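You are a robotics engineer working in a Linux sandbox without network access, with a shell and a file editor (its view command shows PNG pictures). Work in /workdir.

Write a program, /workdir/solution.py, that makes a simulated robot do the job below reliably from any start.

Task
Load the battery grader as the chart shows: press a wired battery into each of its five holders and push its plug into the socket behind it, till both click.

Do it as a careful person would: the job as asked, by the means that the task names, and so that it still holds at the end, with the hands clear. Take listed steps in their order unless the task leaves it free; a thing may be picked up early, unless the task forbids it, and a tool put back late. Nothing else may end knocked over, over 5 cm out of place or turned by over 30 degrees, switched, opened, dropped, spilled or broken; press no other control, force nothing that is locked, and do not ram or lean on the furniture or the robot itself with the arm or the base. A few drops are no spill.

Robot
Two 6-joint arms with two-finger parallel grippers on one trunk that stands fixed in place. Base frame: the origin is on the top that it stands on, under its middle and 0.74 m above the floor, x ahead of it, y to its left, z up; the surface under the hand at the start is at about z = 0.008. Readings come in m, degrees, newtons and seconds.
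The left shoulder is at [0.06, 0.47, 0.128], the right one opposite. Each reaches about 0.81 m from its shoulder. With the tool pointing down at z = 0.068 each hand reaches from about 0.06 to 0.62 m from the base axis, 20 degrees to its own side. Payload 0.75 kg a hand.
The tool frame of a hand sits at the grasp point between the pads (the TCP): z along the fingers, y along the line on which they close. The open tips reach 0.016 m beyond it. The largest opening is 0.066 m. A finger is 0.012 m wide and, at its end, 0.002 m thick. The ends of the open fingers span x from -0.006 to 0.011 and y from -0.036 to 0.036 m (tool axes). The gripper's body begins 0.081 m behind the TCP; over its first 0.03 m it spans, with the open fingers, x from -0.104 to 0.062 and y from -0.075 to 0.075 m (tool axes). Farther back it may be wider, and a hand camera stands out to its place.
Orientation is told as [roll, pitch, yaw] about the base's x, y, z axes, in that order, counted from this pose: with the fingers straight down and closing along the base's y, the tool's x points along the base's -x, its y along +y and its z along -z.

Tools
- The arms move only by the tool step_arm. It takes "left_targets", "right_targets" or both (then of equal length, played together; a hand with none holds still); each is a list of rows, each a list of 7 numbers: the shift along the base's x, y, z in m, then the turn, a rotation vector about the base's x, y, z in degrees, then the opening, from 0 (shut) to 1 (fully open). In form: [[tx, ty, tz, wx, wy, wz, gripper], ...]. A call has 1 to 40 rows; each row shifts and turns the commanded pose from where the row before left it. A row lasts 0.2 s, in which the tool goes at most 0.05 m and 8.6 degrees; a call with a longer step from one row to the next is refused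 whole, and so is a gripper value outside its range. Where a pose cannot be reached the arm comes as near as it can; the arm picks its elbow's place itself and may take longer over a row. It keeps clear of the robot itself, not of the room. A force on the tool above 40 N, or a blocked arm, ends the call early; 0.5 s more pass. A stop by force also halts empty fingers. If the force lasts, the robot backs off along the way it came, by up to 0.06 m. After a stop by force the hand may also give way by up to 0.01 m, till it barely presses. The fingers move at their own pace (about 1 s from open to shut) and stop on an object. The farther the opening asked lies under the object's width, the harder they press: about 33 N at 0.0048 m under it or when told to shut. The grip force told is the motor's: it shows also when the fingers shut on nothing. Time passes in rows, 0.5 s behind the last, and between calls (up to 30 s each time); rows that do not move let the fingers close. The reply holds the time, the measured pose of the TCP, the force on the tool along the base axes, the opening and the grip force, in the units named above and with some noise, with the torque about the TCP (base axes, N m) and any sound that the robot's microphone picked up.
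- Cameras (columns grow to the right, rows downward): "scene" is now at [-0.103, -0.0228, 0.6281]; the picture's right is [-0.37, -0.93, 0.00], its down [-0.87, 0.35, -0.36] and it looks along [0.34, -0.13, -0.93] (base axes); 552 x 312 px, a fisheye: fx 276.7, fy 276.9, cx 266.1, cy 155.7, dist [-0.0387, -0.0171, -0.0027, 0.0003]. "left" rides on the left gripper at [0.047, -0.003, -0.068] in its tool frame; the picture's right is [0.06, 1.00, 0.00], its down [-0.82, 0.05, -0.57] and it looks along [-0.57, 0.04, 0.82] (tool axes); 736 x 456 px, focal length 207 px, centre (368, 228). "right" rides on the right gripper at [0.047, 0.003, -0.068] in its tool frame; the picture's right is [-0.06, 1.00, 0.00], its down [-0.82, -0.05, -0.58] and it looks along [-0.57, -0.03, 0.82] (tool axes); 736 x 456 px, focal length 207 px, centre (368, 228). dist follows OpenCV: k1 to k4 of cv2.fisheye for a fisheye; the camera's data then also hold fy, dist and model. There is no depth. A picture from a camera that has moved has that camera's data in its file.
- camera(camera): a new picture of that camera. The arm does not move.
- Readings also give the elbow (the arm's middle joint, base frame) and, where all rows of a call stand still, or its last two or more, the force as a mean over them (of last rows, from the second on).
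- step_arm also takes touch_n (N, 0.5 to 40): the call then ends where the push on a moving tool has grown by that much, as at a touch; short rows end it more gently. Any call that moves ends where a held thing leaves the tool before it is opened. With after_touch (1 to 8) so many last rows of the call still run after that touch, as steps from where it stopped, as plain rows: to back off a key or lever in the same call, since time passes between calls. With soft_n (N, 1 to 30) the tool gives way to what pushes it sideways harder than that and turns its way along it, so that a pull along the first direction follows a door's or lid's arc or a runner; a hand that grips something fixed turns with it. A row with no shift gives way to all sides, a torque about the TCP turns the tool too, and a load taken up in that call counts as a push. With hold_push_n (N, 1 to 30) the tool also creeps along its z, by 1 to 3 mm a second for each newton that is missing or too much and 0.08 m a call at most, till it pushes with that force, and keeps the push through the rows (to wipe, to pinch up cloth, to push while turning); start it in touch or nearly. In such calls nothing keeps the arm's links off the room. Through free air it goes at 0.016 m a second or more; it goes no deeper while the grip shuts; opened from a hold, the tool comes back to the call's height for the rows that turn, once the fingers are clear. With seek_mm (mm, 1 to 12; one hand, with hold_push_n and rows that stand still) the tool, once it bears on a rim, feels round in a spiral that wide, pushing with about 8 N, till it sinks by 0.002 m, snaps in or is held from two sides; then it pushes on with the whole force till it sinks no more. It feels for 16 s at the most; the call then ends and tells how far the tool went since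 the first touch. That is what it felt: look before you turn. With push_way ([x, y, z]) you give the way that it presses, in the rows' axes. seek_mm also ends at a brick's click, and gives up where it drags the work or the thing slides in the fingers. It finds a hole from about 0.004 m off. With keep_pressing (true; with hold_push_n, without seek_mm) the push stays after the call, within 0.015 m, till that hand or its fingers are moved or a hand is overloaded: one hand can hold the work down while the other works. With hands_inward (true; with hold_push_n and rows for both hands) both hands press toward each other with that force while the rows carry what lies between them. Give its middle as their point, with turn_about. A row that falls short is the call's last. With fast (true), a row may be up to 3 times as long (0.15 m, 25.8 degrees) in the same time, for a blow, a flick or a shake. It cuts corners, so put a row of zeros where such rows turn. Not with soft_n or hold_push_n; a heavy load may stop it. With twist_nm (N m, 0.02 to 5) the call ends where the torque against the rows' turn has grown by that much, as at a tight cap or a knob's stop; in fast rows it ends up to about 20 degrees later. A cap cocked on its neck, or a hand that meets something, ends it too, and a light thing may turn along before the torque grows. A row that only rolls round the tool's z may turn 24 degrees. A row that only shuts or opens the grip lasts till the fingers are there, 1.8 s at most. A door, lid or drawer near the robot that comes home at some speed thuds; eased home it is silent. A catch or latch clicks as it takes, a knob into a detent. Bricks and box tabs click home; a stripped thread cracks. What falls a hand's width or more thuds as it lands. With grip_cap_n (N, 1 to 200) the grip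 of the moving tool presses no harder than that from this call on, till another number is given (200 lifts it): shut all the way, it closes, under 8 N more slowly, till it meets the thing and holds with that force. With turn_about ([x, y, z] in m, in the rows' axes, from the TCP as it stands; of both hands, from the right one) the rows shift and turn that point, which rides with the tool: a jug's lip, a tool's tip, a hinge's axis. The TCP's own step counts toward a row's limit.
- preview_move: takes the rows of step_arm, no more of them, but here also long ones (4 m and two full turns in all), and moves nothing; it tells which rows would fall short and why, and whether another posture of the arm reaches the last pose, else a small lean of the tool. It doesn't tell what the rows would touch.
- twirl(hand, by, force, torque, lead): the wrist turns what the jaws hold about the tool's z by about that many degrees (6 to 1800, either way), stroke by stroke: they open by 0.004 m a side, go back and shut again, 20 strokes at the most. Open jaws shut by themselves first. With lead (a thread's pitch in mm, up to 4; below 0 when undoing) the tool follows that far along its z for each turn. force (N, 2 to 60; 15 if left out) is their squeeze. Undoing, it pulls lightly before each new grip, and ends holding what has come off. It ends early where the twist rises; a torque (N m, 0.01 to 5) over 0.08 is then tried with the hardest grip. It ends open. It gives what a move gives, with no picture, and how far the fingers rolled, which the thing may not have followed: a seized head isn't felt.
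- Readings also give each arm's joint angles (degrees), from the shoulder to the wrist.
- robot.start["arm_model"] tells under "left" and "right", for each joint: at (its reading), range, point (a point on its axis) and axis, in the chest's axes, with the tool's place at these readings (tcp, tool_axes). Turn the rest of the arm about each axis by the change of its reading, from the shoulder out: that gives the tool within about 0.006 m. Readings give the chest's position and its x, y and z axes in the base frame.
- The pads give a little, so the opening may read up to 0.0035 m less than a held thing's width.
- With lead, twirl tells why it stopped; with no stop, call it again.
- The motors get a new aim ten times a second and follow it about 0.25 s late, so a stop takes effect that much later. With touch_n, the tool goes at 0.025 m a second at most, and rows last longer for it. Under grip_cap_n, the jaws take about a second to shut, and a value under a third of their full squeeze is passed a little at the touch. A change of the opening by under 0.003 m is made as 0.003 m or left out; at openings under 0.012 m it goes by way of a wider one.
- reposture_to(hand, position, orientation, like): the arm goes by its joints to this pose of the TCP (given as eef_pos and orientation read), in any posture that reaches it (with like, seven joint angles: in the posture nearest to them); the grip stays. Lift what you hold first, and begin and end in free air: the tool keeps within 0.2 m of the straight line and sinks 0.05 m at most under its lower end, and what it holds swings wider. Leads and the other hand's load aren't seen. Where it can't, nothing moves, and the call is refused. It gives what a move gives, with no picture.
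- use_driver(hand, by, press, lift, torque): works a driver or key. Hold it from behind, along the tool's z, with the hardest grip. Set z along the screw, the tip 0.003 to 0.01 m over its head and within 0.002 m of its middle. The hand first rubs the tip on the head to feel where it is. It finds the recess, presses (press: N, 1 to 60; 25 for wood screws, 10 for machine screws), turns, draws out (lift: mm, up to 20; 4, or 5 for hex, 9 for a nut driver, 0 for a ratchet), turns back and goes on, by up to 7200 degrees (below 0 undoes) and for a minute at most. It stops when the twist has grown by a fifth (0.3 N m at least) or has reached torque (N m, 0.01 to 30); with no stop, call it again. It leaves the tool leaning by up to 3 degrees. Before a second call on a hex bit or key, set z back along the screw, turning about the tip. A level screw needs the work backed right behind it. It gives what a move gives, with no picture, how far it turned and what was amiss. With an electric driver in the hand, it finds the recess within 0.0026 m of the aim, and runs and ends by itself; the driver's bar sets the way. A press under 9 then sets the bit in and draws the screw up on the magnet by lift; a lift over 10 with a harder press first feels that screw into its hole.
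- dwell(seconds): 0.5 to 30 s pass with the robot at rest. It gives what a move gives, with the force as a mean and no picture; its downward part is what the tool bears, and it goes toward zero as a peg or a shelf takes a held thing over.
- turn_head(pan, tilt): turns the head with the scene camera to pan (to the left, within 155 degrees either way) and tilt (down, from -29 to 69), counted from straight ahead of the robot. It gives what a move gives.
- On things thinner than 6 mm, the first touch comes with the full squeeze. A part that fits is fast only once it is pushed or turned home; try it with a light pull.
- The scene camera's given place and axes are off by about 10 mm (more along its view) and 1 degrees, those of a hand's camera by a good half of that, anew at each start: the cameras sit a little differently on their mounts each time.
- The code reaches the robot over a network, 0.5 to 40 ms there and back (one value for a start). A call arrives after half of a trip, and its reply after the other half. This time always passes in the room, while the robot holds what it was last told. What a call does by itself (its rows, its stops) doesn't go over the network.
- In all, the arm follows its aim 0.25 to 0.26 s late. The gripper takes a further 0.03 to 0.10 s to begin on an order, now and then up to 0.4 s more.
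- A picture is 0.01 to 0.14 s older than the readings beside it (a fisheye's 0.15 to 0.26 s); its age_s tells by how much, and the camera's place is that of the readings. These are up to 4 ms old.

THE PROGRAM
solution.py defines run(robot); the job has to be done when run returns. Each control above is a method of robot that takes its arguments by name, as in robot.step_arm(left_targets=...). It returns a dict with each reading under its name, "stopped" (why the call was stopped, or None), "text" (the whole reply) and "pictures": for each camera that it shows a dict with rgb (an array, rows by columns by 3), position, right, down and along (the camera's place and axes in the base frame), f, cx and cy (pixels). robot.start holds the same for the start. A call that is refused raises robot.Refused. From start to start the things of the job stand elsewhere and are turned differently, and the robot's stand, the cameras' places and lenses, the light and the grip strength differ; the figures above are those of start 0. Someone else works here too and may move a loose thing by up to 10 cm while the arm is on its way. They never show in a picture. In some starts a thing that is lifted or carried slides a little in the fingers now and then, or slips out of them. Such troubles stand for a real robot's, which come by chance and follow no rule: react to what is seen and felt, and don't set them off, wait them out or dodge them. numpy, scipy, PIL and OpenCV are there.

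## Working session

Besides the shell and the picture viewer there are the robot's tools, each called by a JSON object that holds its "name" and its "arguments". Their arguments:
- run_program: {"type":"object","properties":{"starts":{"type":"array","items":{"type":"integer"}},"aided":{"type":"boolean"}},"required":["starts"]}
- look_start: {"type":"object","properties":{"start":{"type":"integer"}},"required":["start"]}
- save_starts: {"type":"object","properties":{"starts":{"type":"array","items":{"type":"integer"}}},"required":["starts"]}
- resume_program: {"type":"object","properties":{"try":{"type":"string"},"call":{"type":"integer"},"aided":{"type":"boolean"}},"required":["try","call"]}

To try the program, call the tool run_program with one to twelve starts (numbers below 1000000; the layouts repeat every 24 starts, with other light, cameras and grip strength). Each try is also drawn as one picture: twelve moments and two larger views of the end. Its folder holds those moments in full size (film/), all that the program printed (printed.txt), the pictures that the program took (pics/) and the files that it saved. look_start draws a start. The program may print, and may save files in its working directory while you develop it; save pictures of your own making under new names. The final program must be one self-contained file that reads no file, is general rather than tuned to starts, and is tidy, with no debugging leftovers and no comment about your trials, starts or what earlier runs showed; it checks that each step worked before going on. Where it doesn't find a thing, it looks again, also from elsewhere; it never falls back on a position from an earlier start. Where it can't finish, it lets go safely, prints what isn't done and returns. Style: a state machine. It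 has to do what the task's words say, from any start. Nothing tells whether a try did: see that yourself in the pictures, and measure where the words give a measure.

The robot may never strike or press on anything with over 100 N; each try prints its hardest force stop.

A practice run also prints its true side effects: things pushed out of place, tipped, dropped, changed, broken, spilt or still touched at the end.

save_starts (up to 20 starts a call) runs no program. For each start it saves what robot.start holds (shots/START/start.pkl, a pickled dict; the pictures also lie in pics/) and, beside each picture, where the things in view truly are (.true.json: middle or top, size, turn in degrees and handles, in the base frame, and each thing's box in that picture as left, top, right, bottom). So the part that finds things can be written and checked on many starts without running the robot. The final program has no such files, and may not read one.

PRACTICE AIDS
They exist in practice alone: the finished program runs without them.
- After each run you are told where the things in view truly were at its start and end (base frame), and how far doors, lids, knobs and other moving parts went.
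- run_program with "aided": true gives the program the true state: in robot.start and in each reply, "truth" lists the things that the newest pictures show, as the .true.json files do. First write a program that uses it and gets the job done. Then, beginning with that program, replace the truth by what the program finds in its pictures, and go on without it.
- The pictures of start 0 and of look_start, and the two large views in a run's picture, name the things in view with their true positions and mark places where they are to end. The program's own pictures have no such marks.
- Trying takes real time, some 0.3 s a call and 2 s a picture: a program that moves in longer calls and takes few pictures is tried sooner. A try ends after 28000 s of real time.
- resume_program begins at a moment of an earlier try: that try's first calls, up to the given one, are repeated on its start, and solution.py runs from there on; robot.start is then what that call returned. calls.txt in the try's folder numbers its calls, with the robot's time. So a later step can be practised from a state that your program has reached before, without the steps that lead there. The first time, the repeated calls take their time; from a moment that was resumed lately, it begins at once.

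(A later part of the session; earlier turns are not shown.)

```bash
cd /workdir && cat src/c_arm.py
```

```text
# ---------------------------------------------------------------------------- arms

STIFFNESS = np.array([85.0, 240.0, 125.0, 65.0, 115.0, 30.0])  # of the joints, in N m per radian
BLOCKED_N = 16


def sounds_in(reply):
    return re.findall(r"heard: (.*)", reply.get("text", ""))


class Chain:
    """The kinematics of an arm, in the base frame."""

    def __init__(self, model, chest):
        self.used = [i for i, (low, high) in enumerate(model["range"]) if high > low]
        self.axes = unit(np.array(model["axis"])[self.used]) @ chest[:3, :3].T
        self.points = apply(chest, np.array(model["point"])[self.used])
        self.zero = np.array(model["at"])[self.used] * DEG
        self.limits = np.array(model["range"])[self.used] * DEG
        turn = Rotation.from_matrix(np.array(model["tool_axes"]).T).as_matrix()
        self.tool = chest @ pose(turn, model["tcp"])
        self.shoulder = self.points[1]
        self.wrist = apply(inv(self.tool), self.points[4])
        self.length = np.linalg.norm(np.diff(self.points[[1, 2, 4]], axis=0), axis=1).sum()

    def forward(self, joints, point=None):
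        """The tool's pose, and how each joint nudges it (or a point of it)."""
        frame, axes, points = np.eye(4), [], []
        for axis, place, angle in zip(self.axes, self.points, joints - self.zero):
            axes.append(frame[:3, :3] @ axis)
            points.append(apply(frame, place))
            turn = rot(axis * angle)
            frame = frame @ pose(turn, place - turn @ place)
        frame = frame @ self.tool
        point = frame[:3, 3] if point is None else apply(frame, point)
        return frame, np.hstack([axes, np.cross(axes, point - np.array(points))]).T

    def inverse(self, target, joints):
        """The joint angles for a tool pose in the posture of `joints`, or None."""
        for _ in range(30):
            frame, jacobian = self.forward(joints)
            miss = between(frame, target)
            if np.abs(miss).max() < 2e-5:
                return joints
            step = np.linalg.solve(jacobian.T @ jacobian + 1e-6 * np.eye(6), jacobian.T @ miss)
            joints = joints + step / max(1, np.abs(step).max() / 0.4)
        return None

    def solve(self, target):
        """The joint angles for a tool pose in the arm's usual posture, or None."""
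        if self.stretch(target) > 1:
            return None
        joints = self.zero.copy()
        was, goal = (apply(frame, self.wrist) - self.points[0] for frame in (self.tool, target))
        joints[0] += wrap(np.arctan2(goal[1], goal[0]) - np.arctan2(was[1], was[0])) * self.axes[0][2]
        frame, jacobian = self.forward(joints)
        was, goal = frame[:, 1], target[:, 1]
        joints[5] += (np.arctan2(goal[1], goal[0]) - np.arctan2(was[1], was[0])) * np.sign(jacobian[2, 5])
        joints = self.inverse(target, wrap(joints))
        return None if joints is None else wrap(joints)

    def stretch(self, frame):
        """How much of the arm's length the tool pose takes."""
        return np.linalg.norm(apply(frame, self.wrist) - self.shoulder) / self.length

    def allows(self, joints, margin=3 * DEG):
        return bool(np.all((joints > self.limits[:, 0] + margin) & (joints < self.limits[:, 1] - margin)))


class Slack:
    """How far each joint rests behind its aim: its sag, plus or minus its friction. A Kalman filter."""

    def __init__(self):
        self.state = np.c_[np.zeros(6), (0.28, 0.6, 0.42, 0.2, 0.12, 0.15)] * DEG
        self.doubt = np.tile(np.diag(np.square((1.0 * DEG, 0.1 * DEG))), (6, 1, 1))

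    def lead(self, way):
        return self.state[:, 0] + way * self.state[:, 1]

    def rest(self, joints, aims):
        """Where the joints come to rest for each of these aims, for a few likely frictions."""
        friction = self.state[:, 1] + np.array([-0.07, 0, 0.07])[:, None, None] * DEG
        return np.clip(joints, aims - self.state[:, 0] - friction, aims - self.state[:, 0] + friction)

    def learn(self, lag, moved, travel):
        """Take in the lag after a move in free air; `travel` is the largest turn of a joint."""
        self.doubt += np.diag(np.square((0.02 * DEG + 0.05 * travel, 0.01 * DEG + 0.002 * min(travel, 0.4))))
        for joint, (sag, friction) in enumerate(self.state):
            stuck = abs(moved[joint]) < 0.025 * DEG
            slope = np.array([1, np.sign(lag[joint] - sag if stuck else moved[joint])])
            surprise = lag[joint] + stuck * slope[1] * 0.1 * DEG - slope @ (sag, friction)
            if stuck and surprise * slope[1] < 0:
                continue
            spread = self.doubt[joint] @ slope
            gain = spread / (slope @ spread + (0.12 * DEG) ** 2)
            self.state[joint] += gain * surprise
            self.doubt[joint] -= np.outer(gain, spread)
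        self.state[:, 1] = np.clip(self.state[:, 1], 0.08 * DEG, 1.3 * DEG)


class Hand:
    """An arm with its gripper and camera, moved and read in the world frame.

    The readings are off by the joints' zero errors and by the camera's mount. These and the
    robot's place are estimated from every picture of the grader, by a Kalman filter.
    """

    def __init__(self, robot, side):
        self.robot, self.side, self.reply = robot, side, robot.start
        start = robot.start
        chest = pose(Rotation.from_matrix(np.array(start["chest axes"]).T).as_matrix(), start["chest position"])
        self.chain = Chain(start["arm_model"][side], chest)
        self.command, self.opening = self.reading(), FULL_OPENING
        self.mount = inv(self.reading()) @ View(start["pictures"][side]).told
        self.stand = np.eye(4)
        self.zeros = np.zeros(6)
        self.trim = np.eye(4)
        self.doubt = np.diag(np.square(np.r_[np.array([0.5, 0.5, 0.6, 2.5, 2.5, 3.0]) * DEG,
                                             3 * DEG, 0.03, 0.03, 1 * MM, [0.5 * DEG] * 3]))
        self.slack = Slack()
        self.sounds = []
        self.misses = []

    # Readings.

    def value(self, name):
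        return self.reply[f"{self.side}_{name}"]

    def reading(self):
        turn = Rotation.from_euler("xyz", self.value("orientation"), degrees=True).as_matrix()
        return pose(turn @ np.diag([-1.0, 1.0, -1.0]), self.value("eef_pos"))

    def joints(self):
        """The joint angles, to the finer steps of the tool's reading."""
        coarse = np.array(self.value("joint angles"))[self.chain.used] * DEG
        frame, jacobian = self.chain.forward(coarse)
        weights = np.array([1 / (0.1 * DEG)] * 3 + [1 / (0.15 * MM)] * 3)
        rows = np.vstack([jacobian * weights[:, None], np.eye(6) / (0.1 * DEG)])
        miss = np.r_[between(frame, self.reading()) * weights, np.zeros(6)]
        return coarse + np.linalg.lstsq(rows, miss, rcond=None)[0]

    def force(self):
        return self.stand[:3, :3] @ self.value("force")

    def tool(self):
        """Where the tool truly is."""
        return self.stand @ self.chain.forward(self.joints() + self.zeros)[0] @ self.trim

    def tip(self):
        return apply(self.tool(), TIP)

    def joints_for(self, target):
        """The joint readings at which the tool truly is at target, or None."""
        joints = self.chain.solve(inv(self.stand) @ target @ inv(self.trim))
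        if joints is None or not self.chain.allows(joints - self.zeros):
            return None
        return joints - self.zeros

    def stretch(self, target):
        return self.chain.stretch(inv(self.stand) @ target @ inv(self.trim))

    # Pictures.

    def look(self):
        reply = self.robot.camera(camera=self.side)
        self.sounds += sounds_in(reply)
        view = View(reply["pictures"][self.side])
        view.camera = self.tool() @ self.mount
        view.cover = finger_cover(view, self.mount, self.value("width"))
        return view

    def look_from(self, target):
        """A picture from a world pose, or from as near as the arm's length allows; None if it can't go."""
        toward = apply(self.stand, self.chain.shoulder) - apply(target, self.chain.wrist)
        excess = max(self.stretch(target) - 0.95, 0) * self.chain.length
        target = shifted(target, *(1.2 * excess * unit(toward * (1, 1, 0))))
        if not (self.reaches(target) and self.move(target)):
            return None
        view = self.look()
        self.find_grader(view)
        return view

    def find_mount(self, view):
        """Find the camera's place on the hand from the open fingers. True if that worked."""
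        outline = finger_outline(self.value("width"))
        spread = [0.5 * DEG] * 3 + [0.008] * 3
        shifts = 0.007 * (np.indices((3, 3, 3)).reshape(3, -1).T - 1)
        fits = [Fit(view, outline, self.mount, pose(None, shift), spread, (16, 8, 4, 2, 2), TIP)
                for shift in shifts]
        best = max(fits, key=lambda fit: fit.count)
        if best.count >= 46:
            self.mount = inv(best.pose) @ self.mount
        return best.count >= 46

    def find_grader(self, view, guess=None, reaches=(6, 3, 2)):
        """Correct the hand's pose by the grader in a picture. True if it was seen well enough."""
        camera = view.camera if guess is None else guess
        spread = np.r_[[1 * DEG] * 3, [3 * MM] * 3] * (1 if guess is None else 4)
        fit = Fit(view, grader_outline, camera, np.eye(4), spread, reaches, camera[:3, 3])
        self.last_fit = fit
        if fit.count < 25:
            return False
        view.camera = inv(fit.pose) @ camera
        self._learn(view.camera, np.linalg.inv(fit.information))
        return True

    def _learn(self, camera, noise):
        joints = self.joints()
        noise = noise + np.diag(np.square([0.25 * DEG] * 3 + [0.8 * MM] * 3))
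        self.trim = np.eye(4)
        turn = self.stand[:3, :3]
        frame, jacobian = self.chain.forward(joints + self.zeros, self.mount[:3, 3])
        tool = self.stand @ frame
        expected = tool @ self.mount
        slopes = np.zeros((6, 13))
        slopes[:, :6] = np.vstack([turn @ jacobian[:3], turn @ jacobian[3:]])
        slopes[:, 6] = np.r_[0, 0, 1, np.cross((0, 0, 1), expected[:3, 3] - self.stand[:3, 3])]
        slopes[3:, 7:10] = np.eye(3)
        lever = expected[:3, 3] - apply(tool, TIP)
        slopes[:, 10:] = np.vstack([tool[:3, :3], np.cross(tool[:3, :3].T, lever).T])
        gain = self.doubt @ slopes.T @ np.linalg.inv(slopes @ self.doubt @ slopes.T + noise)
        self.surprise = between(expected, camera)
        change = gain @ self.surprise
        self.doubt = self.doubt - gain @ slopes @ self.doubt
        self.zeros = self.zeros + change[:6]
        self.stand = nudged(self.stand, np.r_[0, 0, change[6:10]])
        self.mount = pose(rot(change[10:]), TIP - rot(change[10:]) @ TIP) @ self.mount
        self.trim = inv(self.tool()) @ camera @ inv(self.mount)

    # Moves.

    def grip_value(self):
        return float(np.clip(self.opening / FULL_OPENING, 0, 1))

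    def rows(self, frames, pace):
        """Rows that take the commanded pose through frames, `pace` m a row at the most."""
        rows, last = [], self.command
        grip = self.grip_value()
        for frame in frames:
            step = between(last, frame)
            count = int(np.ceil(max(1, np.linalg.norm(step[3:]) / pace, np.linalg.norm(step[:3]) / (8.4 * DEG))))
            rows += [[*map(float, step[3:] / count), *map(float, step[:3] / count / DEG), grip]] * count
            last = frame
        return rows

    def send(self, frames, pace=0.048, **options):
        """Command the tool through base frames. False if it was stopped or fell short."""
        rows = self.rows(frames, pace)
        for first in range(0, len(rows), 40):
            self.reply = self.robot.step_arm(**{f"{self.side}_targets": rows[first:first + 40]}, **options)
            self.sounds += sounds_in(self.reply)
            if self.reply["stopped"] or "out of reach" in self.reply["text"]:
                self.command = self.reading()
                return False
        self.command = frames[-1]
        return True

    def path(self, targets, pace):
        """Joint readings, a row apart, on straight lines through world poses; None if out of reach."""
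        path, last = [], self.joints()
        for target in targets:
            joints = self.joints_for(target)
            if joints is None:
                return None
            frames = [self.chain.forward(last + t * (joints - last))[0] for t in np.linspace(0, 1, 5)]
            turn = max(np.linalg.norm(between(a, b)[:3]) for a, b in zip(frames, frames[1:]))
            start, shift = frames[0][:3, 3], frames[-1][:3, 3] - frames[0][:3, 3]
            count = int(max(np.linalg.norm(shift) / pace, 4 * turn / (7 * DEG))) + 1
            for t in np.arange(1, count + 1) / count:
                curved = last + t * (joints - last)
                straight = self.chain.inverse(pose(self.chain.forward(curved)[0][:3, :3], start + t * shift), curved)
                path.append(curved if straight is None else straight)
            last = joints
        return path

    def reaches(self, *targets, stretch=0.97):
        """Whether the arm can go through these world poses."""
        path = self.path(targets, 0.1) if max(map(self.stretch, targets)) < stretch else None
        if path is None:
            return False
        keep = np.unique(np.linspace(len(path) - 1, 0, 36).round().astype(int))
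        frames = [self.command] + [self.chain.forward(path[i])[0] for i in keep]
        steps = [between(a, b) for a, b in zip(frames, frames[1:])]
        rows = [[*map(float, step[3:]), *map(float, step[:3] / DEG), self.grip_value()] for step in steps]
        try:
            return "every row is in reach" in self.robot.preview_move(**{f"{self.side}_targets": rows})["text"]
        except self.robot.Refused:
            return False

    def follow(self, path, **options):
        """Take the joints along a path, leading each by its lag, and come to rest."""
        before = last = self.joints()
        frames, way = [], np.zeros(6)
        for joints in path:
            way = np.where(np.abs(joints - last) > 0.02 * DEG, np.sign(joints - last), way)
            aim = joints + self.slack.lead(way)
            frames.append(self.chain.forward(aim)[0])
            last = joints
        if not self.send(frames + frames[-1:] * (1 if len(path) == 1 else 2), **options):
            return False
        return self._came_to_rest(aim, before, way if len(path) > 1 else None)

    def _came_to_rest(self, aim, before, way=None):
        """Learn from the lag that a move has left. False if something is in the hand's way."""
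        if np.linalg.norm(self.force()) > BLOCKED_N:
            return False
        now = self.joints()
        self.slack.learn(aim - now, now - before if way is None else way, np.abs(now - before).max())
        return True

    def move(self, *targets, pace=0.04, **options):
        """Take the tool through world poses in free air. False if that didn't work."""
        path = self.path(targets, pace)
        return path is not None and self.follow(path, **options)

    def off_line(self, target, point, way):
        """How far a point of the tool is short of a world pose, and how it misses the line that leads there."""
        miss = apply(target, point) - apply(self.tool(), point)
        return miss @ way, miss - (miss @ way) * way

    def stepped(self, command, step):
        return shifted(command, *(self.stand[:3, :3].T @ step))

    def approach(self, target, point, way, run_up):
        """Bring a point of the tool to a world pose along a straight line. False if that didn't work.

        The run-up takes up the joints' friction, and the small steps after it turn no joint back.
        """
        for _ in range(3):
            if not all(self.move(shifted(target, *(-back * way)), pace=0.015) for back in (run_up + 0.008, run_up)):
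                return False
            for _ in range(12):
                short, aside = self.off_line(target, point, way)
                size = np.linalg.norm(aside)
                if short < 0.8 * MM:
                    break
                step = min(short, 2 * MM) * way + (size / 2 if size < 1.5 * MM else min(size, 2 * MM)) * unit(aside)
                if not self.send([self.stepped(self.command, step)] * 2):
                    return False
            if short < 2 * MM and size < 1.2 * MM:
                return True
        return short < 2 * MM and size < 2.5 * MM

    def press(self, target, point, way, forces, stay=False):
        """Push a point of the tool on to a world pose, with one force after the other. True at a click.

        The arm is far softer in some directions than in others. So it aims only a little ahead,
        and the force comes from leading each joint by the torque that it has to give.
        """
        command, aimed = self.command, self.off_line(target, point, way)[0]
        self.sounds.clear()
        for force in forces:
            short, aside = self.off_line(target, point, way)
            step = aimed - np.clip(short - 1.5 * MM, 0, max(aimed, 0))
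            command, aimed = self.stepped(command, step * way + (0.4 * aside if force < 2 else 0)), aimed - step
            joints = self.joints()
            aim = self.chain.inverse(command, joints)
            torques = force * self.chain.forward(joints, point)[1][3:].T @ self.stand[:3, :3].T @ way
            if aim is None or not self.send([self.chain.forward(aim + torques / STIFFNESS)[0]] * 2):
                break
            TRAIL.append('%d:(%.1f %.1f %.1f|%.0f)'%(force,*((apply(self.tool(), point) - apply(target, point))/MM),-self.force()@way))
            if self.sounds:
                break
        if not stay:
            self.relax()
        return bool(self.sounds)

    def relax(self):
        """Stop pushing, and stay."""
        self.send([self.chain.forward(self.joints() + self.slack.lead(0))[0]] * 2, 0.015)

    def creep(self, target, weights=(1, 1, 1)):
        """Bring the fingertips closer to those of a world pose by a pure shift, which jitters least."""
        before = self.joints()
        aim = self.chain.inverse(self.command, before)
        slopes = self.stand[:3, :3] @ self.chain.forward(before, TIP)[1].reshape(2, 3, 6)
        per_shift = np.linalg.inv(self.chain.forward(before)[1])[:, 3:]
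        turn = between(self.tool(), target)[:3]
        miss = apply(target, TIP) - self.tip()
        shift = self.stand[:3, :3].T @ miss
        for size in (4 * MM, 1.5 * MM, 0.5 * MM, 0.15 * MM):
            shifts = shift + size * GRID
            moved = self.slack.rest(before, aim + shifts @ per_shift.T) - before
            cost = (np.sum(((moved @ slopes[1].T - miss) * weights) ** 2, axis=-1)
                    + np.sum((0.03 * (moved @ slopes[0].T - turn)) ** 2, axis=-1)).mean(axis=0)
            shift = shifts[np.argmin(cost)]
        return self.send([shifted(self.command, *shift)] * 2) and self._came_to_rest(aim + per_shift @ shift, before)

    def settle(self, target, tolerance=0.6 * MM, tries=6):
        """Move to a world pose and correct until the fingertips are there. False if they aren't near."""
        miss = np.inf
        for _ in range(tries):
            if not (self.creep(target) if miss < 3 * MM else self.move(target, pace=0.015)):
                return False
            miss = np.linalg.norm(self.tip() - apply(target, TIP))
            self.misses.append(miss)
            if miss < tolerance:
                break
        return miss < 3 * tolerance

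    def grip(self, opening, **options):
        self.opening = opening
        self.send([self.command], **options)
        return self.value("width")
```

```bash
cd /workdir && cat src/e_job.py
```

```text
# ---------------------------------------------------------------------------- the job

State = Enum("State", "FIND_GRADER CALIBRATE PLAN SURVEY INSPECT CHOOSE FETCH PICK_CELL CARRY_CELL PRESS_CELL "
                      "FIND_PLUG PICK_PLUG CARRY_PLUG TOUCH_PANEL PUSH_PLUG CHECK FINISH")
SIDES = {"left": 1, "right": -1}
CHANNELS = (0, 1, 4, 3, 2)
TRIES = 5
TRAVEL_Z = 0.16
LIFT = 0.19
CELL_GRIP, PLUG_GRIP = (0.014, 0.021), (0.009, 0.0135)
CELL_FORCES = (0, 0, 3, 7, 11, 15, 20, 25, 34)
PLUG_FORCES = (0, 0, 1, 3, 6, 10, 13, 16, 19, 22, 34)
# The battery's way down: how far behind and over its seat it is, and its pitch in degrees.
LAYING = ((0.055, 0.18, 15), (0.055, 0.15, 15), (0.028, 0.125, 15), (0.003, 0.085, 10), (-0.003, 0.045, 0), (0, 0.025, 0))
# Where to look at a place from: the fingertips' x and y from it and their height, yaw and tilt in degrees.
HIGH = ((0.10, 0.05, 0.15, 0, 10), (0.05, -0.05, 0.15, 0, 5))
STEEP = ((0.0, -0.04, 0.11, 0, 5), (0.045, 0, 0.11, 0, -5), (0.0, 0.04, 0.11, 0, 5))
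SLANT = ((-0.06, -0.025, 0.12, 22, 20), (-0.07, 0, 0.14, 0, 12), (-0.06, 0.025, 0.12, -22, 20))


class Setback(Exception):
    """A step that did not work."""


def need(condition, trouble):
    if not condition:
        raise Setback(trouble)


def pitched(frame, angle):
    """The frame with its x axis raised by that angle."""
    return frame @ pose(rot((0, -angle, 0)))


def reversed_pose(frame):
    return frame @ flat_pose((0, 0, 0), np.pi)


def squared(held):
    """A held thing's pose in the tool frame, once the pads have centred and squared it."""
    x = unit(held[:3, 0] * (1, 0, 1))
    y = np.array([0, np.sign(held[1, 1]), 0])
    return pose(np.stack([x, y, np.cross(x, y)], axis=1), held[:3, 3] * (1, 0, 1))


def clearance(tool, opening):
    """How far the lower parts of the fingers stay over the bench and the grader."""
    lines = np.concatenate(finger_lines(opening))
    points = apply(tool, np.linspace(lines[:, 0], lines[:, 1], 5))
    return np.min(points[..., 2] - ground(points, 1 * MM))


def plug_hold(plug, opening):
    """The deepest hold on a plug, in its frame, that keeps the fingers clear; None if there is none."""
    holds = (tip_pose((x * MM, 0, z * MM), 0, tilt * DEG) for z in (-4.5, -3, -1.5, 0) for x in (9, 7) for tilt in (30, 38))
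    return next((hold for hold in holds if clearance(plug @ hold, opening) > -1 * MM), None)


class Battery:
    """A battery: where the survey saw it and, once it is inspected, its pose and its lead."""

    def __init__(self, spot):
        self.spot, self.inspected = spot, False
        self.pose = self.lead = None
        self.side = "left" if spot[1, 3] > 0 else "right"

    def tail(self):
        """Where its lead ends, in its own frame."""
        return apply(inv(self.pose), self.lead[-1])

    def curled(self):
        return self.tail()[0] < 0.13

    def lies_under(self, other):
        """Whether lifting this one would drag the other: of two crossed leads, the shorter arm is on top."""
        for one, two, lead_low in ((self, other, True), (other, self, False)):
            local = apply(inv(two.pose), one.lead[2:])
            over = (np.abs(local[:, 0]) < CELL_HALF) & (np.abs(local[:, 1]) < CELL_R / 2)
            if over.any():
                return (local[over, 2].mean() < CELL_R / 2) == lead_low
        gaps = np.linalg.norm(self.lead[:, None, :2] - other.lead[:, :2], axis=2)
        mine, theirs = np.unravel_index(np.argmin(gaps), gaps.shape)
        return gaps.min() < 0.005 and theirs < mine


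class Job:
    """The state machine: each state's method does one step, checks it, and names the next state."""

    def __init__(self, robot):
        self.robot = robot
        self.hands = {side: Hand(robot, side) for side in SIDES}
        self.hand = self.hands["left"]
        self.scene_fix = None
        self.loose, self.seated, self.plugged = [], {}, set()
        self.battery = self.channel = self.plug = self.lead = self.held = None
        self.goal, self.failures, self.bad_spots = "setup", Counter(), []
        self.pushes = 0

    # Getting about.

    def rise(self, hand, height=TRAVEL_Z):
        if hand.tip()[2] < height - 0.02:
            hand.move(shifted(hand.tool(), z=height - hand.tip()[2]))

    def park(self, hand):
        """Take a hand out of the other's way and out of the scene camera's view."""
        place = apply(hand.stand, (0.28, 0.47 * SIDES[hand.side], 0.2))
        if np.linalg.norm(hand.tip() - place) > 0.03:
            self.rise(hand)
            hand.opening = FULL_OPENING
            hand.move(tip_pose(place))

    def take(self, hand):
        """Go on with this hand."""
        for other in self.hands.values():
            if other is not hand:
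                self.park(other)
        self.hand = hand

    def holds(self, widths):
        return self.hand.opening == 0 and widths[0] < self.hand.value("width") < widths[1]

    # Looking.

    def scene(self, pan):
        """A picture of the scene camera, with the camera's place as the robot tells it."""
        self.robot.turn_head(pan=pan, tilt=68)
        view = View(self.robot.camera(camera="scene")["pictures"]["scene"])
        view.camera = view.told
        return view

    def look_at(self, place, stations):
        """Pictures of a place from those of the stations that the hand gets to."""
        self.rise(self.hand, 0.13)
        self.hand.opening = FULL_OPENING
        views = [self.hand.look_from(tip_pose((place[0] + x, place[1] + y, z), yaw * DEG, tilt * DEG))
                 for x, y, z, yaw, tilt in stations]
        return [view for view in views if view is not None]

    def new_spots(self, view, known):
        """The loose batteries in a picture that are not among the known ones."""
        taken = known + [seat_pose(channel) for channel in self.seated]
        cells = find_cells(view, (-0.08, 0), (0.33, 0.66), 2 * MM)
        return [cell for cell in cells if abs(apply(inv(self.hand.stand), cell[:3, 3])[1]) < 0.6
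                and all(distance(cell, other) > 0.018 for other in taken)]

    def see_cell(self, view, guess, radius, heights):
        """The pose of the battery that lies nearest to a guess, or None."""
        fits = []
        for height in heights:
            cells = find_cells(view, guess[:2, 3], (radius + 0.04,) * 2, 1.5 * MM, height)
            if cells:
                cell = min(cells, key=lambda cell: distance(cell, guess))
                cell = cell if cell[:3, 0] @ guess[:3, 0] > 0 else reversed_pose(cell)
                spread = [1e-4, (3 if height < 0.015 else 12) * DEG, 10 * DEG, 0.005, 0.005, 0.005]
                fits.append(Fit(view, cell_outline, view.camera, cell, spread, (8, 5, 3, 2)))
        best = max(fits, key=lambda fit: fit.count, default=None)
        return best.pose if best and best.count >= 25 else None

    def follow_lead(self, views, ends):
        """The lead from the likeliest of these battery poses, that pose and a score. Adds pictures while in doubt."""
        for more in (True, True, False):
            (lead, score), cell = max(((trace_lead(views, end), end) for end in ends), key=lambda found: found[0][1])
            unseen = sum(view.shows(lead) for view in views) < 2
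            note("lead", len(views), round(score, 2), unseen.sum(), apply(inv(cell), lead[-1]).round(3))
            if not more or score > 0.3 and unseen.sum() < 3:
                return lead, cell, score
            views += self.look_at(lead[unseen].mean(axis=0) if unseen.sum() >= 3 else cell[:3, 3], STEEP)

    def see_held_cell(self):
        """Find how the battery now lies in the hand."""
        hand = self.hand
        need(self.holds(CELL_GRIP), "the battery has slipped out")
        view = hand.look()
        hand.find_grader(view)
        spread = [1e-4, 3 * DEG, 1.5 * DEG, 0.005, 0.001, 0.003]
        fits = [Fit(view, cell_outline, hand.mount, self.held @ pose(None, (x, 0, 0)), spread, (12, 6, 3, 2))
                for x in (0, -0.008, 0.008)]
        fit = max(fits, key=lambda fit: fit.count)
        note("held cell", pp(inv(self.held) @ fit.pose), [f.count for f in fits])
        need(fit.count >= 25, "the battery is not seen between the fingers")
        self.held = fit.pose

    def see_held_plug(self):
        """Find how the plug now lies in the hand."""
        hand = self.hand
        need(self.holds(PLUG_GRIP), "the plug has slipped out")
        view = hand.look()
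        hand.find_grader(view)
        spread = [1 * DEG, 4 * DEG, 1 * DEG, 1 * MM, 0.5 * MM, 1.5 * MM]
        guesses = [shifted(self.held, x=x, z=z) for x, z in 2 * MM * np.array([(0, 0), (1, 0), (-1, 0), (0, 1), (0, -1)])]
        fits = [Fit(view, held_plug_outline, hand.mount, guess, spread, (5, 3, 2), PLUG_BODY.mean(axis=0)) for guess in guesses]
        fit = max(fits, key=lambda fit: fit.count // 3)
        note("held plug", pp(inv(self.held) @ fit.pose), [f.count for f in fits], "at", pp(inv(socket_pose(self.channel)) @ hand.tool() @ fit.pose))
        keep("held", hand.tool() @ fit.pose, [view])
        need(fit.count >= 15, "the plug is not seen between the fingers")
        self.held = fit.pose

    # Setting up.

    def find_grader(self):
        for hand in self.hands.values():
            self.park(hand)
        for pan in (0, 20, -20):
            view = self.scene(pan)
            row = find_holder_row(view, (0.28, 0), (0.3, 0.4))
            if row is not None:
                self.scene_fix = righted(view.told, row) @ inv(view.told)
                for hand in self.hands.values():
                    hand.stand = inv(flat_pose((*row[0], 0), row[1]))
                return State.CALIBRATE
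        raise Setback("the grader is not in sight")

    def calibrate(self):
        for hand in self.hands.values():
            side = SIDES[hand.side]
            self.take(hand)
            pictures = [View(self.robot.start["pictures"][hand.side])]
            for x, y, z in ((0.015, 0.10, 0.17), (0.02, 0.06, 0.21), (0.0, 0.13, 0.20), (0.04, 0.08, 0.24)):
                hand.move(tip_pose((x, side * y, z)))
                pictures.append(hand.look())
                if not any(hand.find_mount(view) for view in pictures):
                    continue
                view = pictures[-1]
                view.camera = hand.tool() @ hand.mount
                row = find_holder_row(view, (0, 0), (0.12, 0.25))
                if row is not None and hand.find_grader(view, righted(view.camera, row), (8, 5, 3, 2)):
                    break
            else:
                raise Setback(f"the {hand.side} camera does not find the grader")
            for place, yaw, tilt in (((0.02, 0.12, 0.08), -0.5, 0.3), ((0, 0.10, 0.06), 0, 0), ((0.06, 0.08, 0.06), 0, 0.6)):
                if hand.move(tip_pose(np.multiply(place, (1, side, 1)), side * yaw, tilt)):
                    hand.find_grader(hand.look(), reaches=(12, 6, 3, 2))
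        return State.PLAN

    def plan(self):
        """Batteries come first, then the plugs of curled leads, then the others; what has failed often waits."""
        unplugged = [channel for channel in CHANNELS if channel in self.seated and channel not in self.plugged]
        goals = ["battery"] * (len(self.seated) < len(CHANNELS))
        goals += sorted(unplugged, key=lambda channel: not self.seated[channel].curled())
        goals = [goal for goal in goals if self.failures[goal] < TRIES * (2 if goal == "battery" else 1)]
        if not goals:
            return State.CHECK
        self.goal = min(goals, key=lambda goal: self.failures[goal] // (TRIES if goal == "battery" else 2))
        return State.SURVEY if self.goal == "battery" else State.FIND_PLUG

    # The batteries.

    def survey(self):
        """Find the loose batteries; what is known of one that has not moved is kept."""
        for hand in self.hands.values():
            self.park(hand)
        spots = []
        for pan in (0, 35, -35):
            if len(spots) + len(self.seated) < len(CHANNELS):
                view = self.scene(pan)
                view.camera = self.scene_fix @ view.told
                spots += self.new_spots(view, spots)
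        for side, x, y in [(side, x, y) for side in SIDES for x in (-0.1, 0.1) for y in (0.1, 0.35)]:
            if not spots or self.failures["battery"] > 2 and len(spots) + len(self.seated) < len(CHANNELS):
                self.take(self.hands[side])
                for view in self.look_at((x, SIDES[side] * y), ((0, 0, 0.22, 0, 0),)):
                    spots += self.new_spots(view, spots)
        need(spots, "no loose battery is in sight")
        self.loose = [next((known for known in self.loose if distance(known.spot, spot) < 0.005
                            and abs(known.spot[:3, 0] @ spot[:3, 0]) > 0.99), Battery(spot)) for spot in spots]
        return State.INSPECT

    def inspect(self):
        """Find each new battery's pose, the end from which its lead leaves, and the lead."""
        for battery in sorted(self.loose, key=lambda battery: battery.spot[1, 3]):
            if battery.inspected:
                continue
            battery.inspected = True
            self.take(self.hands[battery.side])
            heights = (CELL_R, 0.025, TOP_Z + CELL_R) if ground(battery.spot[:3, 3], 0.04) else (CELL_R,)
            views, cell = [], None
            for stations in (HIGH, STEEP):
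                if cell is None or len(views) < 2:
                    views += self.look_at(battery.spot[:3, 3], stations)
                    cell = self.see_cell(views[-1], battery.spot, 0.05, heights) if views else None
            if cell is not None:
                lead, cell, score = self.follow_lead(views, [cell, reversed_pose(cell)])
                note("cell", pp(cell))
                keep("table", cell, views)
                if score > 0.15:
                    battery.pose, battery.lead = cell, lead
        return State.CHOOSE

    def holder_for_curled(self, battery, free):
        """The holder within reach from which a curled lead puts its plug on the most open ground."""
        def cost(channel):
            place = apply(seat_pose(channel), battery.tail())
            crowd = sum(ground(place, margin) > PLATE_Z for margin in (0.01, 0.02, 0.03, 0.04, 0.05))
            stretch = self.hands[battery.side].stretch(seat_pose(channel) @ tip_pose((0, 0, 0), 0, 15 * DEG))
            return crowd + stretch + 100 * max(stretch - 1, 0) + 3 * self.failures["holder", channel]
        return min(free, key=cost)

    def troubles_at(self, battery):
        return sum(distance(battery.pose, spot) < 0.02 for spot in self.bad_spots)

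    def choose(self):
        """Choose the next battery and its holder: from the top down, from the middle out, curled leads last."""
        known = [battery for battery in self.loose if battery.lead is not None]
        if not known:
            self.loose = []
            raise Setback("no loose battery and its lead can be made out")
        battery = min(known, key=lambda one: (self.troubles_at(one), sum(one.lies_under(two) for two in known if two is not one),
                                              one.curled(), abs(one.pose[1, 3])))
        free = [channel for channel in range(len(CHANNELS)) if channel not in self.seated]
        for other in known:
            if other is not battery and other.curled() and len(free) > 1:
                free.remove(self.holder_for_curled(other, free))
        mates = sum(other.side == battery.side and not other.curled() for other in known)
        inward = free[::SIDES[battery.side]]
        nearest = inward[:mates][::-1] + inward[mates:]
        self.channel = (self.holder_for_curled(battery, free) if battery.curled()
                        else min(nearest, key=lambda channel: self.failures["holder", channel] // 2))
        self.battery = battery
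        self.loose.remove(battery)
        self.take(self.hands[battery.side])
        note("chose", pp(battery.pose), battery.tail().round(3), "->", self.channel, [(i, j) for i, a in enumerate(known) for j, b in enumerate(known) if a is not b and a.lies_under(b)])
        self.bad_spots.append(battery.pose)
        return State.FETCH if self.troubles_at(battery) % 3 == 0 else State.PICK_CELL

    def fetch(self):
        """Draw a battery that cannot be taken where it lies to open ground, by its plug."""
        hand, lead = self.hand, self.battery.lead
        self.plug, score = locate_plug(self.look_at(lead[-1], STEEP), lead)
        need(score > 60, "the plug is not in sight")
        self.grasp_plug()
        way = apply(hand.stand, (0.42, 0.33 * SIDES[hand.side], 0)) - self.plug[:3, 3]
        way = unit(way * (1, 1, 0)) * np.clip(np.linalg.norm(way), 0.08, 0.2)
        lifted = shifted(hand.tool(), z=0.02)
        need(hand.move(lifted, shifted(lifted, *way), shifted(hand.tool(), *way[:2], 0.004), pace=0.01), "the battery is caught")
        hand.grip(0.022)
        return State.SURVEY

    def holding(self, cell, held):
        """The tool pose that has the battery at `cell`, rolled about its axis as far as the reach demands."""
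        tools = [cell @ pose(rot((-SIDES[self.hand.side] * roll * DEG, 0, 0))) @ inv(held) for roll in range(0, 45, 3)]
        return next((tool for tool in tools if self.hand.stretch(tool) < 0.95), tools[-1])

    def laying_path(self, held):
        """Tool poses that set the hanging plug on top of the grader and end just over the holder."""
        seat = seat_pose(self.channel)
        return [self.holding(pitched(shifted(seat, x=x, z=z), pitch * DEG), held) for x, z, pitch in LAYING]

    def pick_cell(self):
        hand, cell = self.hand, self.battery.pose
        self.rise(hand)
        hand.opening = 0.04
        for tilt in (15, 25, 5, -10):
            hold = tip_pose((0.002, 0, -0.003), 0, tilt * DEG)
            grasp = cell @ hold
            if hand.reaches(shifted(grasp, z=0.12), grasp, shifted(grasp, z=LIFT), *self.laying_path(inv(hold)),
                            self.holding(seat_pose(self.channel), inv(hold))):
                break
        else:
            raise Setback("the battery or its holder is out of reach")
        need(hand.move(shifted(grasp, z=0.12), shifted(grasp, z=0.04)), "the way to the battery is blocked")
        for opening in (0.034, 0.028):
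            seen = self.see_cell(hand.look(), cell, 0.02, (cell[2, 3],))
            need(seen is not None and distance(seen, cell) < 0.02 and seen[:3, 0] @ cell[:3, 0] > 0.95,
                 "the battery is no longer where it was")
            cell, hand.opening = seen, opening
            hand.settle(shifted(cell @ hold, z=0.02), 1.5 * MM, 3)
        hand.settle(cell @ hold, 1 * MM, 4)
        need(np.linalg.norm(hand.tip() - apply(cell @ hold, TIP)) < 0.005, "the fingers do not get around the battery")
        hand.grip(0)
        need(self.holds(CELL_GRIP), "the fingers missed the battery")
        self.held = squared(inv(hand.tool()) @ cell)
        return State.CARRY_CELL

    def carry_cell(self):
        """Lift the battery until its lead hangs free of all others, and bring it over its holder."""
        hand = self.hand
        path = self.laying_path(self.held)
        for poses, pace in (([shifted(hand.tool(), z=LIFT)], 0.012), (path[:1], 0.025), (path[1:], 0.015)):
            need(hand.move(*poses, pace=pace), "the way to the holder is blocked")
            need(self.holds(CELL_GRIP), "the battery has slipped out")
        return State.PRESS_CELL

    def press_cell(self):
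        hand, seat = self.hand, seat_pose(self.channel)
        for _ in range(2):
            self.see_held_cell()
            hand.move(shifted(self.holding(seat, self.held), z=0.024), pace=0.015)
            self.see_held_cell()
            target, middle = self.holding(seat, self.held), self.held[:3, 3]
            need(hand.approach(shifted(target, z=0.012), middle, DOWN, 0.008), "the battery does not get over its holder")
            if hand.press(target, middle, DOWN, CELL_FORCES):
                self.seated[self.channel] = self.battery
                self.failures["battery"] = 0
                hand.grip(0.03)
                hand.move(shifted(hand.tool(), z=0.03), pace=0.015)
                return State.PLAN
            self.failures["holder", self.channel] += 1
            hand.move(shifted(target, z=0.03), pace=0.015)
        raise Setback("the battery did not click into its holder")

    # The plugs.

    def plugging_path(self, plug, held):
        """Tool poses that swing a plug round its lead's root, unwinding the lead, to the front of its socket.

        The plug comes in a little askew, so that the lead bows away from the middle of the grader.
        """
        root = apply(seat_pose(self.channel), (CELL_HALF, 0, 0))
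        side = 1 if self.channel < 3 else -1
        reach, ways = plug[:2, 3] - root[:2], np.diff(self.lead[::3], axis=0)
        yaw = np.unwrap(np.r_[0, np.arctan2(ways[:, 1], ways[:, 0]), heading(plug)])[-1]
        bearing = np.unwrap(np.r_[0, np.arctan2(*(self.lead[3:, :2] - root[:2]).T[::-1]), np.arctan2(*reach[::-1])])[-1]
        path = []
        if plug[0, 3] < PANEL_X - 0.01 or plug[2, 3] < TOP_Z:
            for t in np.linspace(1, 0, int(max(abs(yaw), abs(bearing)) / 0.5) + 2):
                radius = 0.055 + t * (min(np.linalg.norm(reach), 0.11) - 0.055)
                place = root[:2] + radius * np.array([np.cos(t * bearing), np.sin(t * bearing)])
                path.append(flat_pose((*place, 0.065), t * yaw))
            path.insert(0, shifted(plug, *(-0.006 * plug[:2, 0]), 0.012))
        else:
            path = [pitched(flat_pose((x, root[1] + side * 0.008, z), -side * 20 * DEG), pitch * DEG)
                    for x, z, pitch in ((0.125, 0.078, 15), (0.088, 0.07, 5))]
        return [frame @ inv(held) for frame in path + [flat_pose((0.082, root[1], 0.04), 0)]]

    def find_plug(self):
        """Follow a seated battery's lead to its plug, and choose the hand for it."""
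        self.channel = self.goal
        seat, socket, battery = seat_pose(self.channel), socket_pose(self.channel), self.seated[self.channel]
        hands = sorted(self.hands.values(), key=lambda hand: hand.stretch(socket @ tip_pose((0, 0, 0), 0, 30 * DEG)))
        self.take(hands[0])
        views = (self.look_at(apply(seat, (battery.tail() + (CELL_HALF, 0, 0)) / 2), STEEP) if battery.curled()
                 else self.look_at((0.15, seat[1, 3]), SLANT))
        need(len(views) > 1, "the lead cannot be looked at")
        for stations in (None, SLANT, STEEP):
            if stations:
                views += self.look_at(self.lead[-1], stations)
            self.lead = self.follow_lead(views, [seat])[0]
            self.plug, score = locate_plug(views[-3:], self.lead)
            note("plug", len(views), pp(self.plug), round(score))
            keep("plug", self.plug, views)
            if score > 80:
                break
        need(score > 60, "the plug is not in sight")
        hold = plug_hold(self.plug, 0.02)
        need(hold is not None, "there is no room for the fingers at the plug")
        for hand in hands:
            if all(hand.stretch(tool) < 0.97 and hand.joints_for(tool) is not None
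                   for tool in [self.plug @ hold] + self.plugging_path(self.plug, inv(hold))):
                self.take(hand)
                return State.PICK_PLUG
        raise Setback("the plug is out of reach")

    def grasp_plug(self):
        hand = self.hand
        hold = plug_hold(self.plug, 0.02)
        need(hold is not None, "there is no room for the fingers at the plug")
        hand.opening = 0.03
        before = self.plug @ hold @ pose(None, (0, 0, -0.02))
        above = shifted(before, z=max(0.03, 0.11 - apply(before, TIP)[2]))
        need(hand.reaches(above, self.plug @ hold), "the plug is out of reach")
        need(hand.move(above, before), "the way to the plug is blocked")
        for gap in (0.008, 0):
            view = hand.look()
            plug, score = fit_plug([view], self.plug, np.r_[5 * DEG, 4 * DEG, 4 * DEG, 1.5 * MM, 1.5 * MM, 1.5 * MM])
            note("pregrasp", pp(plug), round(score), pp(hold))
            keep("pregrasp", plug, [view])
            need(score > 40, "the plug is no longer where it was")
            self.plug, hand.opening = plug, 0.022
            hand.settle(plug @ hold @ pose(None, (0, 0, -gap)), 1 * MM, 4)
        hand.grip(0)
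        need(self.holds(PLUG_GRIP), "the fingers missed the plug")
        self.held = squared(inv(hand.tool()) @ self.plug)

    def pick_plug(self):
        self.grasp_plug()
        return State.CARRY_PLUG

    def carry_plug(self):
        need(self.hand.move(*self.plugging_path(self.plug, self.held), pace=0.012), "the way to the socket is blocked")
        self.see_held_plug()
        self.pushes = 0
        return State.TOUCH_PANEL

    def nose_at(self, depth, height=0):
        """The tool pose that has the plug's nose that deep in the panel and that far over the socket's middle."""
        return shifted(socket_pose(self.channel), x=PLUG_BODY[1, 0] - NOSE_TIP[0] + depth, z=height) @ inv(self.held)

    def touch_panel(self):
        """A picture tells only along which ray the plug lies; a light touch over the socket tells how far."""
        hand, nose = self.hand, apply(self.held, NOSE_TIP)
        need(hand.approach(self.nose_at(-0.003, 0.005), nose, AHEAD, 0.010), "the plug does not get to the panel")
        hand.press(self.nose_at(0.005, 0.005), nose, AHEAD, (0, 0, 0, 0, 1, 2, 3), stay=True)
        self.see_held_plug()
        eye, edge = apply(hand.tool(), hand.mount[:3, 3]), apply(hand.tool() @ self.held, PLUG_NOSE[1] * (1, 0, 1))
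        shift = (edge - eye) * (PANEL_X - edge[0]) / (edge - eye)[0]
        note("touch", shift / MM)
        self.held = shifted(self.held, *(hand.tool()[:3, :3].T @ shift))
        hand.relax()
        need(np.linalg.norm(shift) < 0.006, "the plug does not touch the panel where it should")
        return State.PUSH_PLUG

    def push_plug(self):
        hand, nose = self.hand, apply(self.held, NOSE_TIP)
        need(hand.approach(self.nose_at(-0.001), nose, AHEAD, 0.012), "the plug does not get to its socket")
        self.pushes += 1
        if not hand.press(self.nose_at(0.007), nose, AHEAD, PLUG_FORCES):
            need(self.pushes < 3, "the plug did not click into its socket")
            hand.move(self.nose_at(-0.012), pace=0.01)
            self.see_held_plug()
            return State.TOUCH_PANEL
        self.plugged.add(self.channel)
        hand.grip(0.022)
        hand.move(hand.tool() @ pose(None, (0, 0, -0.03)), pace=0.015)
        return State.PLAN

    # The end, and setbacks.

    def check(self):
        return State.FINISH

    def finish(self):
        for hand in self.hands.values():
            self.park(hand)

    def let_go(self):
        """Set down what the hand holds, a battery on the bench and a plug on top of the grader, and draw back."""
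        hand = self.hand
        hand.relax()
        if self.holds(CELL_GRIP):
            place = flat_pose((-0.02, 0.26 * SIDES[hand.side], CELL_R + 0.001), 0)
            self.rise(hand, LIFT)
            hand.move(*(shifted(place, x=x, z=z) @ inv(self.held) for x, z in ((0.1, LIFT), (0.08, 0.12), (0, 0.02))), pace=0.02)
            hand.settle(place @ inv(self.held), 2 * MM, 3)
        elif self.holds(PLUG_GRIP) and self.goal != "battery":
            y = CHANNEL_Y[self.channel]
            hand.move(*(pitched(flat_pose((x, y, z), 0), pitch * DEG) @ inv(self.held)
                        for x, z, pitch in ((0.085, 0.04, 0), (0.09, 0.075, 10), (0.145, 0.076, 20))), pace=0.012)
        if hand.opening == 0:
            hand.grip(0.028)
        hand.move(hand.tool() @ pose(None, (0, 0, -0.025)), pace=0.015)
        self.rise(hand)

    def step(self, state):
        """Run one state, and give the next."""
        try:
            return getattr(self, state.name.lower())()
        except (Setback, self.robot.Refused) as trouble:
            print(f"{state.name}: {trouble}")
            self.failures[self.goal] += 1
            self.let_go()
            if self.goal == "setup":
                return State.FIND_GRADER if self.failures["setup"] < TRIES else State.FINISH
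            return State.PLAN


def run(robot):
    job, state = Job(robot), State.FIND_GRADER
    while state is not None:
        state = job.step(state)
```

```bash
cd /workdir && cat dev/drv.py dev/x_dev.py dev/mk.sh dev/res.py dev/lib.py dev/v3.py dev/v1.py dev/v2.py dev/t6.py; cat /tmp/stop.py; ls runs | tail -30; ls runs/035_start1
```

```text
import copy
DATA=[]; JOB=None; SAVED={}; TRAIL=[]; STOP=None
LOG=open('log.txt','w'); _print=print
def print(*a):
    _print(*a,file=LOG); LOG.flush()
    if isinstance(a[0],str) and a[0].split(':')[0] in State.__members__ and ':' in a[0]: _print('SETBACK',JOB.robot.n,JOB.channel,*a); show(JOB.hand)
def note(*a): print('   ',*a)
def keep(tag,P,views): DATA.append((tag,P,[packed(v,JOB.hand) for v in views]))
def frozen(job,state):
    d={k:v for k,v in job.__dict__.items() if k not in('robot','hands','hand','loose','seated','battery')}
    d['bats']=([b.__dict__ for b in job.loose],{k:b.__dict__ for k,b in job.seated.items()},job.battery and job.battery.__dict__)
    hs={}
    for s,h in job.hands.items():
        e={k:v for k,v in h.__dict__.items() if k not in('robot','chain','slack','last_fit')}
        e['reply']={k:v for k,v in h.reply.items() if k not in('pictures','truth')}
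        hs[s]=(e,copy.deepcopy(h.chain.__dict__),copy.deepcopy(h.slack.__dict__))
    return pickle.dumps((state.name,d,hs,job.hand.side))
def thawed(robot,blob):
    name,d,hs,side=pickle.loads(blob); job=Job(robot); lo,se,ba=d.pop('bats'); job.__dict__.update(d); job.hands={}
    def B(e): b=Battery(e['spot']); b.__dict__.update(e); return b
    job.loose=[B(e) for e in lo]; job.seated={k:B(e) for k,e in se.items()}; job.battery=ba and B(ba)
    for s,(e,c,k) in hs.items():
        h=Hand.__new__(Hand); h.__dict__.update(e); h.robot=robot; h.chain=Chain.__new__(Chain); h.chain.__dict__.update(c); h.slack=Slack(); h.slack.__dict__.update(k); job.hands[s]=h
    job.hand=job.hands[side]; return job,State[name]
def run(robot):
    global JOB
    if 'RESUME' in globals():
        Hand.__init__=lambda s,*a:None
        JOB,state=thawed(Logged(robot,RESUME[0]),zlib.decompress(base64.b64decode(RESUME[1])))
    else: JOB,state=Job(Logged(robot)),State.FIND_GRADER
    job=JOB
    try:
        while state:
            print(state.name,job.robot.n,job.hand.side,job.channel); SAVED[job.robot.n]=frozen(job,state)
            if STOP and STOP(job,state): break
            state=job.step(state)
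    finally: pickle.dump(DATA,open('data.pkl','wb')); pickle.dump(SAVED,open('states.pkl','wb')); _print('seated',sorted(job.seated),'plugged',job.plugged)
_relax=Hand.relax
def relax(s):
    if TRAIL: note(' '.join(TRAIL)); TRAIL.clear()
    _relax(s)
Hand.relax=relax
import pickle,traceback,base64,zlib,time
np.set_printoptions(suppress=True,precision=4,linewidth=170)
class Logged:
    """dev: counts every call"""
    def __init__(s,robot,n=0): s.r=robot; s.start=robot.start; s.Refused=robot.Refused; s.n=n; s.last=robot.start; s.truth={}
    def __getattr__(s,name):
        f=getattr(s.r,name)
        def call(**k):
            out=f(**k); s.n+=1; s.last=out
            if name=='preview_move' and 'every row' not in out['text']: print('   preview',out['text'][:150])
            if name=='step_arm' and (out['stopped'] or 'out of reach' in out['text'] or 'heard' in out['text']):
                print('   [%d]'%s.n,[l[:160] for l in out['text'].split('\n') if l.startswith(('heard','stopped')) or 'out of reach' in l])
            return out
        return call
def show(h,tag=''):
    T=h.tool(); print('  ',tag,h.side,'tip',(h.tip()/MM).round(1),'rot',(rotvec(T[:3,:3]@np.diag([-1.,1,-1]))/DEG).round(1),'F',h.force().round(1),'w',h.value('width'),'g',h.value('grasp_force'),'n',h.robot.n)
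def pp(P): return '%s %s'%((P[:3,3]/MM).round(1),Rotation.from_matrix(P[:3,:3]).as_euler('ZYX',degrees=True).round(1))
def truth(h,name):
    return [dict(t,w=apply(h.stand,t['centre'])) for t in h.robot.last.get('truth',[]) if name in t['name']]
def packed(v,h): return dict(camera=v.camera,jpg=cv2.imencode('.png',v.rgb.astype(np.uint8))[1].tobytes(),focal=v.focal,centre=v.centre,tool=h.tool(),width=h.value('width'),mount=h.mount,side=h.side,stand=h.stand,n=h.robot.n,truth=h.robot.last.get('truth'))
#!/bin/sh
cd /workdir; cat src/[a-e]_*.py "$@" > solution.py; python3 -m py_compile solution.py
import pickle,zlib,base64,sys
b=pickle.load(open(f'/workdir/runs/{sys.argv[1]}/states.pkl','rb'))[int(sys.argv[2])]
open('/tmp/res.py','w').write('RESUME=(%d,%r)\n'%(int(sys.argv[2]),base64.b64encode(zlib.compress(b)).decode()))
import pickle,sys,time,glob
exec(''.join(open(f).read() for f in sorted(glob.glob('/workdir/src/[a-c]*.py'))))
np.set_printoptions(suppress=True,precision=3,linewidth=190)
def mkview(t):
    v=View.__new__(View); v.camera=t[0]; v.rgb=t[1].astype(np.float32); v.focal=t[2]; v.centre=t[3]; v.fisheye=None
    v.smooth=cv2.GaussianBlur(v.rgb,(0,0),0.7); v.tool=t[4]; v.width=t[5]; return v
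def crop(v,c,r,sc,lines=(),gain=1.0):
    c=np.round(c).astype(int); M=np.array([[sc,0,-(c[0]-r)*sc],[0,sc,-(c[1]-r)*sc]],float)
    im=cv2.warpAffine(np.clip(v.rgb*gain,0,255).astype(np.uint8)[...,::-1],M,(int(2*r*sc),int(2*r*sc)),flags=cv2.INTER_CUBIC)
    for a,b,col in lines:
        a,b=[tuple(np.round((M[:,:2]@p+M[:,2])*8).astype(int).tolist()) for p in (a,b)]
        cv2.line(im,a,b,col,1,cv2.LINE_AA,3)
    return np.ascontiguousarray(im[::-1,::-1])
def sheet(ims,cols,out='/tmp/m.png'):
    ims=list(ims)
    while len(ims)%cols: ims.append(np.zeros_like(ims[0]))
    cv2.imwrite(out,np.vstack([np.hstack(ims[i:i+cols]) for i in range(0,len(ims),cols)]))
import json
def picview(f):
    d=json.load(open(f[:-4]+'.json')); d['rgb']=cv2.imread(f)[...,::-1]; v=View(d); v.camera=v.told; return v
def unpack(d):
    v=View.__new__(View); v.camera=d['camera']; v.rgb=cv2.imdecode(np.frombuffer(d['jpg'],np.uint8),1).astype(np.float32); v.focal=d['focal']; v.centre=d['centre']; v.fisheye=None
    v.smooth=cv2.GaussianBlur(v.rgb,(0,0),0.7); v.d=d; v.cover=finger_cover(v,d['mount'],d['width']); return v
def px(v,P): return v.pixels(apply(inv(v.camera),P))
def pp(P): return '%s %s'%((P[:3,3]/MM).round(1),Rotation.from_matrix(P[:3,:3]).as_euler('ZYX',degrees=True).round(1))
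# usage: v3.py run:index:view ...   upright crops around a battery, with its trace
exec(open('/workdir/dev/lib.py').read())
ims=[]
for a in sys.argv[1:]:
    r,i,k=a.split(':'); D=[d for d in pickle.load(open(f'/workdir/runs/{r}/data.pkl','rb')) if d[0]=='table']
    tag,P,vs=D[int(i)]; V=[unpack(d) for d in vs]
    for kk in k.split(','):
        v=V[int(kk)]; im=crop(v,px(v,P[:3,3]+(0.025,0,0)),100,2.1); cv2.putText(im,a[:-len(k)]+kk,(3,14),0,0.45,(0,255,255)); ims.append(im)
sheet(ims,3)
import sys
sys.argv,args=sys.argv[:1],sys.argv[1:]
__name__='x'
exec(open('/workdir/dev/t6.py').read())
D=pickle.load(open(f'/workdir/runs/{args[0]}/data.pkl','rb')); tags=args[1].split(','); ims=[]
r=int(args[2]) if len(args)>2 else 45
for tag,P,vs in D:
    if tag in tags:
        for d in vs:
            v=unpack(d); ims.append(crop(v,px(v,apply(P,(0.01,0,0))),r,190/r,wire(v,P)))
lo=int(args[3]) if len(args)>3 else 0
sheet(ims[lo:lo+20],min(5,len(ims)))
import sys
sys.argv,args=sys.argv[:1],sys.argv[1:]
__name__='x'
exec(open('/workdir/dev/t6.py').read())
D=[d for d in pickle.load(open(f'/workdir/runs/{args[0]}/data.pkl','rb')) if d[0]=='plug']
tag,P,vs=D[int(args[1])]; V=[unpack(d) for d in vs]; y=0.066*(2-int(args[2]))
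L,sc=trace_lead(V,flat_pose((0,y,0.02),0)); print(sc,(L[-8:]/MM).round(1))
ims=[]
for v in V:
    p=px(v,L); c=(p.min(0)+p.max(0))/2
    ims.append(crop(v,c,150,2,[(a,a+0.3,(0,255,0)) for a in p]+wire(v,P)))
sheet(ims,3)
exec(open('/workdir/dev/lib.py').read())
def wire(v,P):
    eye=apply(inv(P),v.camera[:3,3])[None]; ok=unhidden(PLUG_EDGES[:,:3],eye)[0]
    e=PLUG_EDGES[ok]; return [(a,b,(0,200,0)) for a,b in zip(px(v,apply(P,e[:,:3]-0.4*MM*e[:,3:6])),px(v,apply(P,e[:,:3]+0.4*MM*e[:,3:6])))]
def along(place,way):
    y=unit(np.cross((0,0,1),way)); return pose(np.stack([way,y,np.cross(way,y)],1),place)
if __name__=='__main__':
  ims=[]
  for f in sys.argv[1:]:
   for k,c,vs in pickle.load(open(f,'rb')):
    if k!='seated' or len(vs)<6: continue
    V=[unpack(d) for d in vs]; t0=time.time()
    L,sc=trace_lead(V[:3],c); G=along(L[-1],unit(L[-1]-L[-5]))
    P,s=fit_plug(V[:3],G,np.r_[20*DEG,12*DEG,12*DEG,6*MM,1.5*MM,1.5*MM]); t1=time.time()
    print(round(sc,2),pp(G),'->',pp(P),round(s),round(t1-t0,1))
    for i,v in enumerate(V):
        Q=P
        if i>2:
            Q,s=fit_plug([v],P,np.r_[10*DEG,6*DEG,6*DEG,1.5*MM,1.5*MM,1.5*MM]); print('      ',i,pp(Q),round(s))
        ims.append(crop(v,px(v,apply(Q,(0.01,0,0))),30,4,wire(v,Q)))
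  sheet(ims,6)
STOP=lambda job,state: state.name in ('PICK_CELL','FETCH') or sum(job.failures.values())>1
022_start0
022_start3
023_start3
024_start3
025_start0
026_start0
027_start0
028_start0
029_start0
030_start1
030_start2
030_start5
030_start9
031_start5
032_start5
033_start5
034_start0
034_start8
035_start1
035_start12
035_start13
035_start14
035_start16
035_start2
035_start21
035_start22
035_start3
035_start6
035_start7
035_start9
calls.txt
data.pkl
film
film.png
log.txt
pics
printed.txt
solution.py
states.pkl
```

```bash
cd /workdir && python3 dev/v3.py 035_start1:1:0,1 035_start12:1:0,1 035_start13:2:0,1 035_start14:2:0 035_start14:3:0 035_start6:1:0 035_start22:0:0 035_start14:4:0 035_start7:0:0
```

```text
(no output)
```

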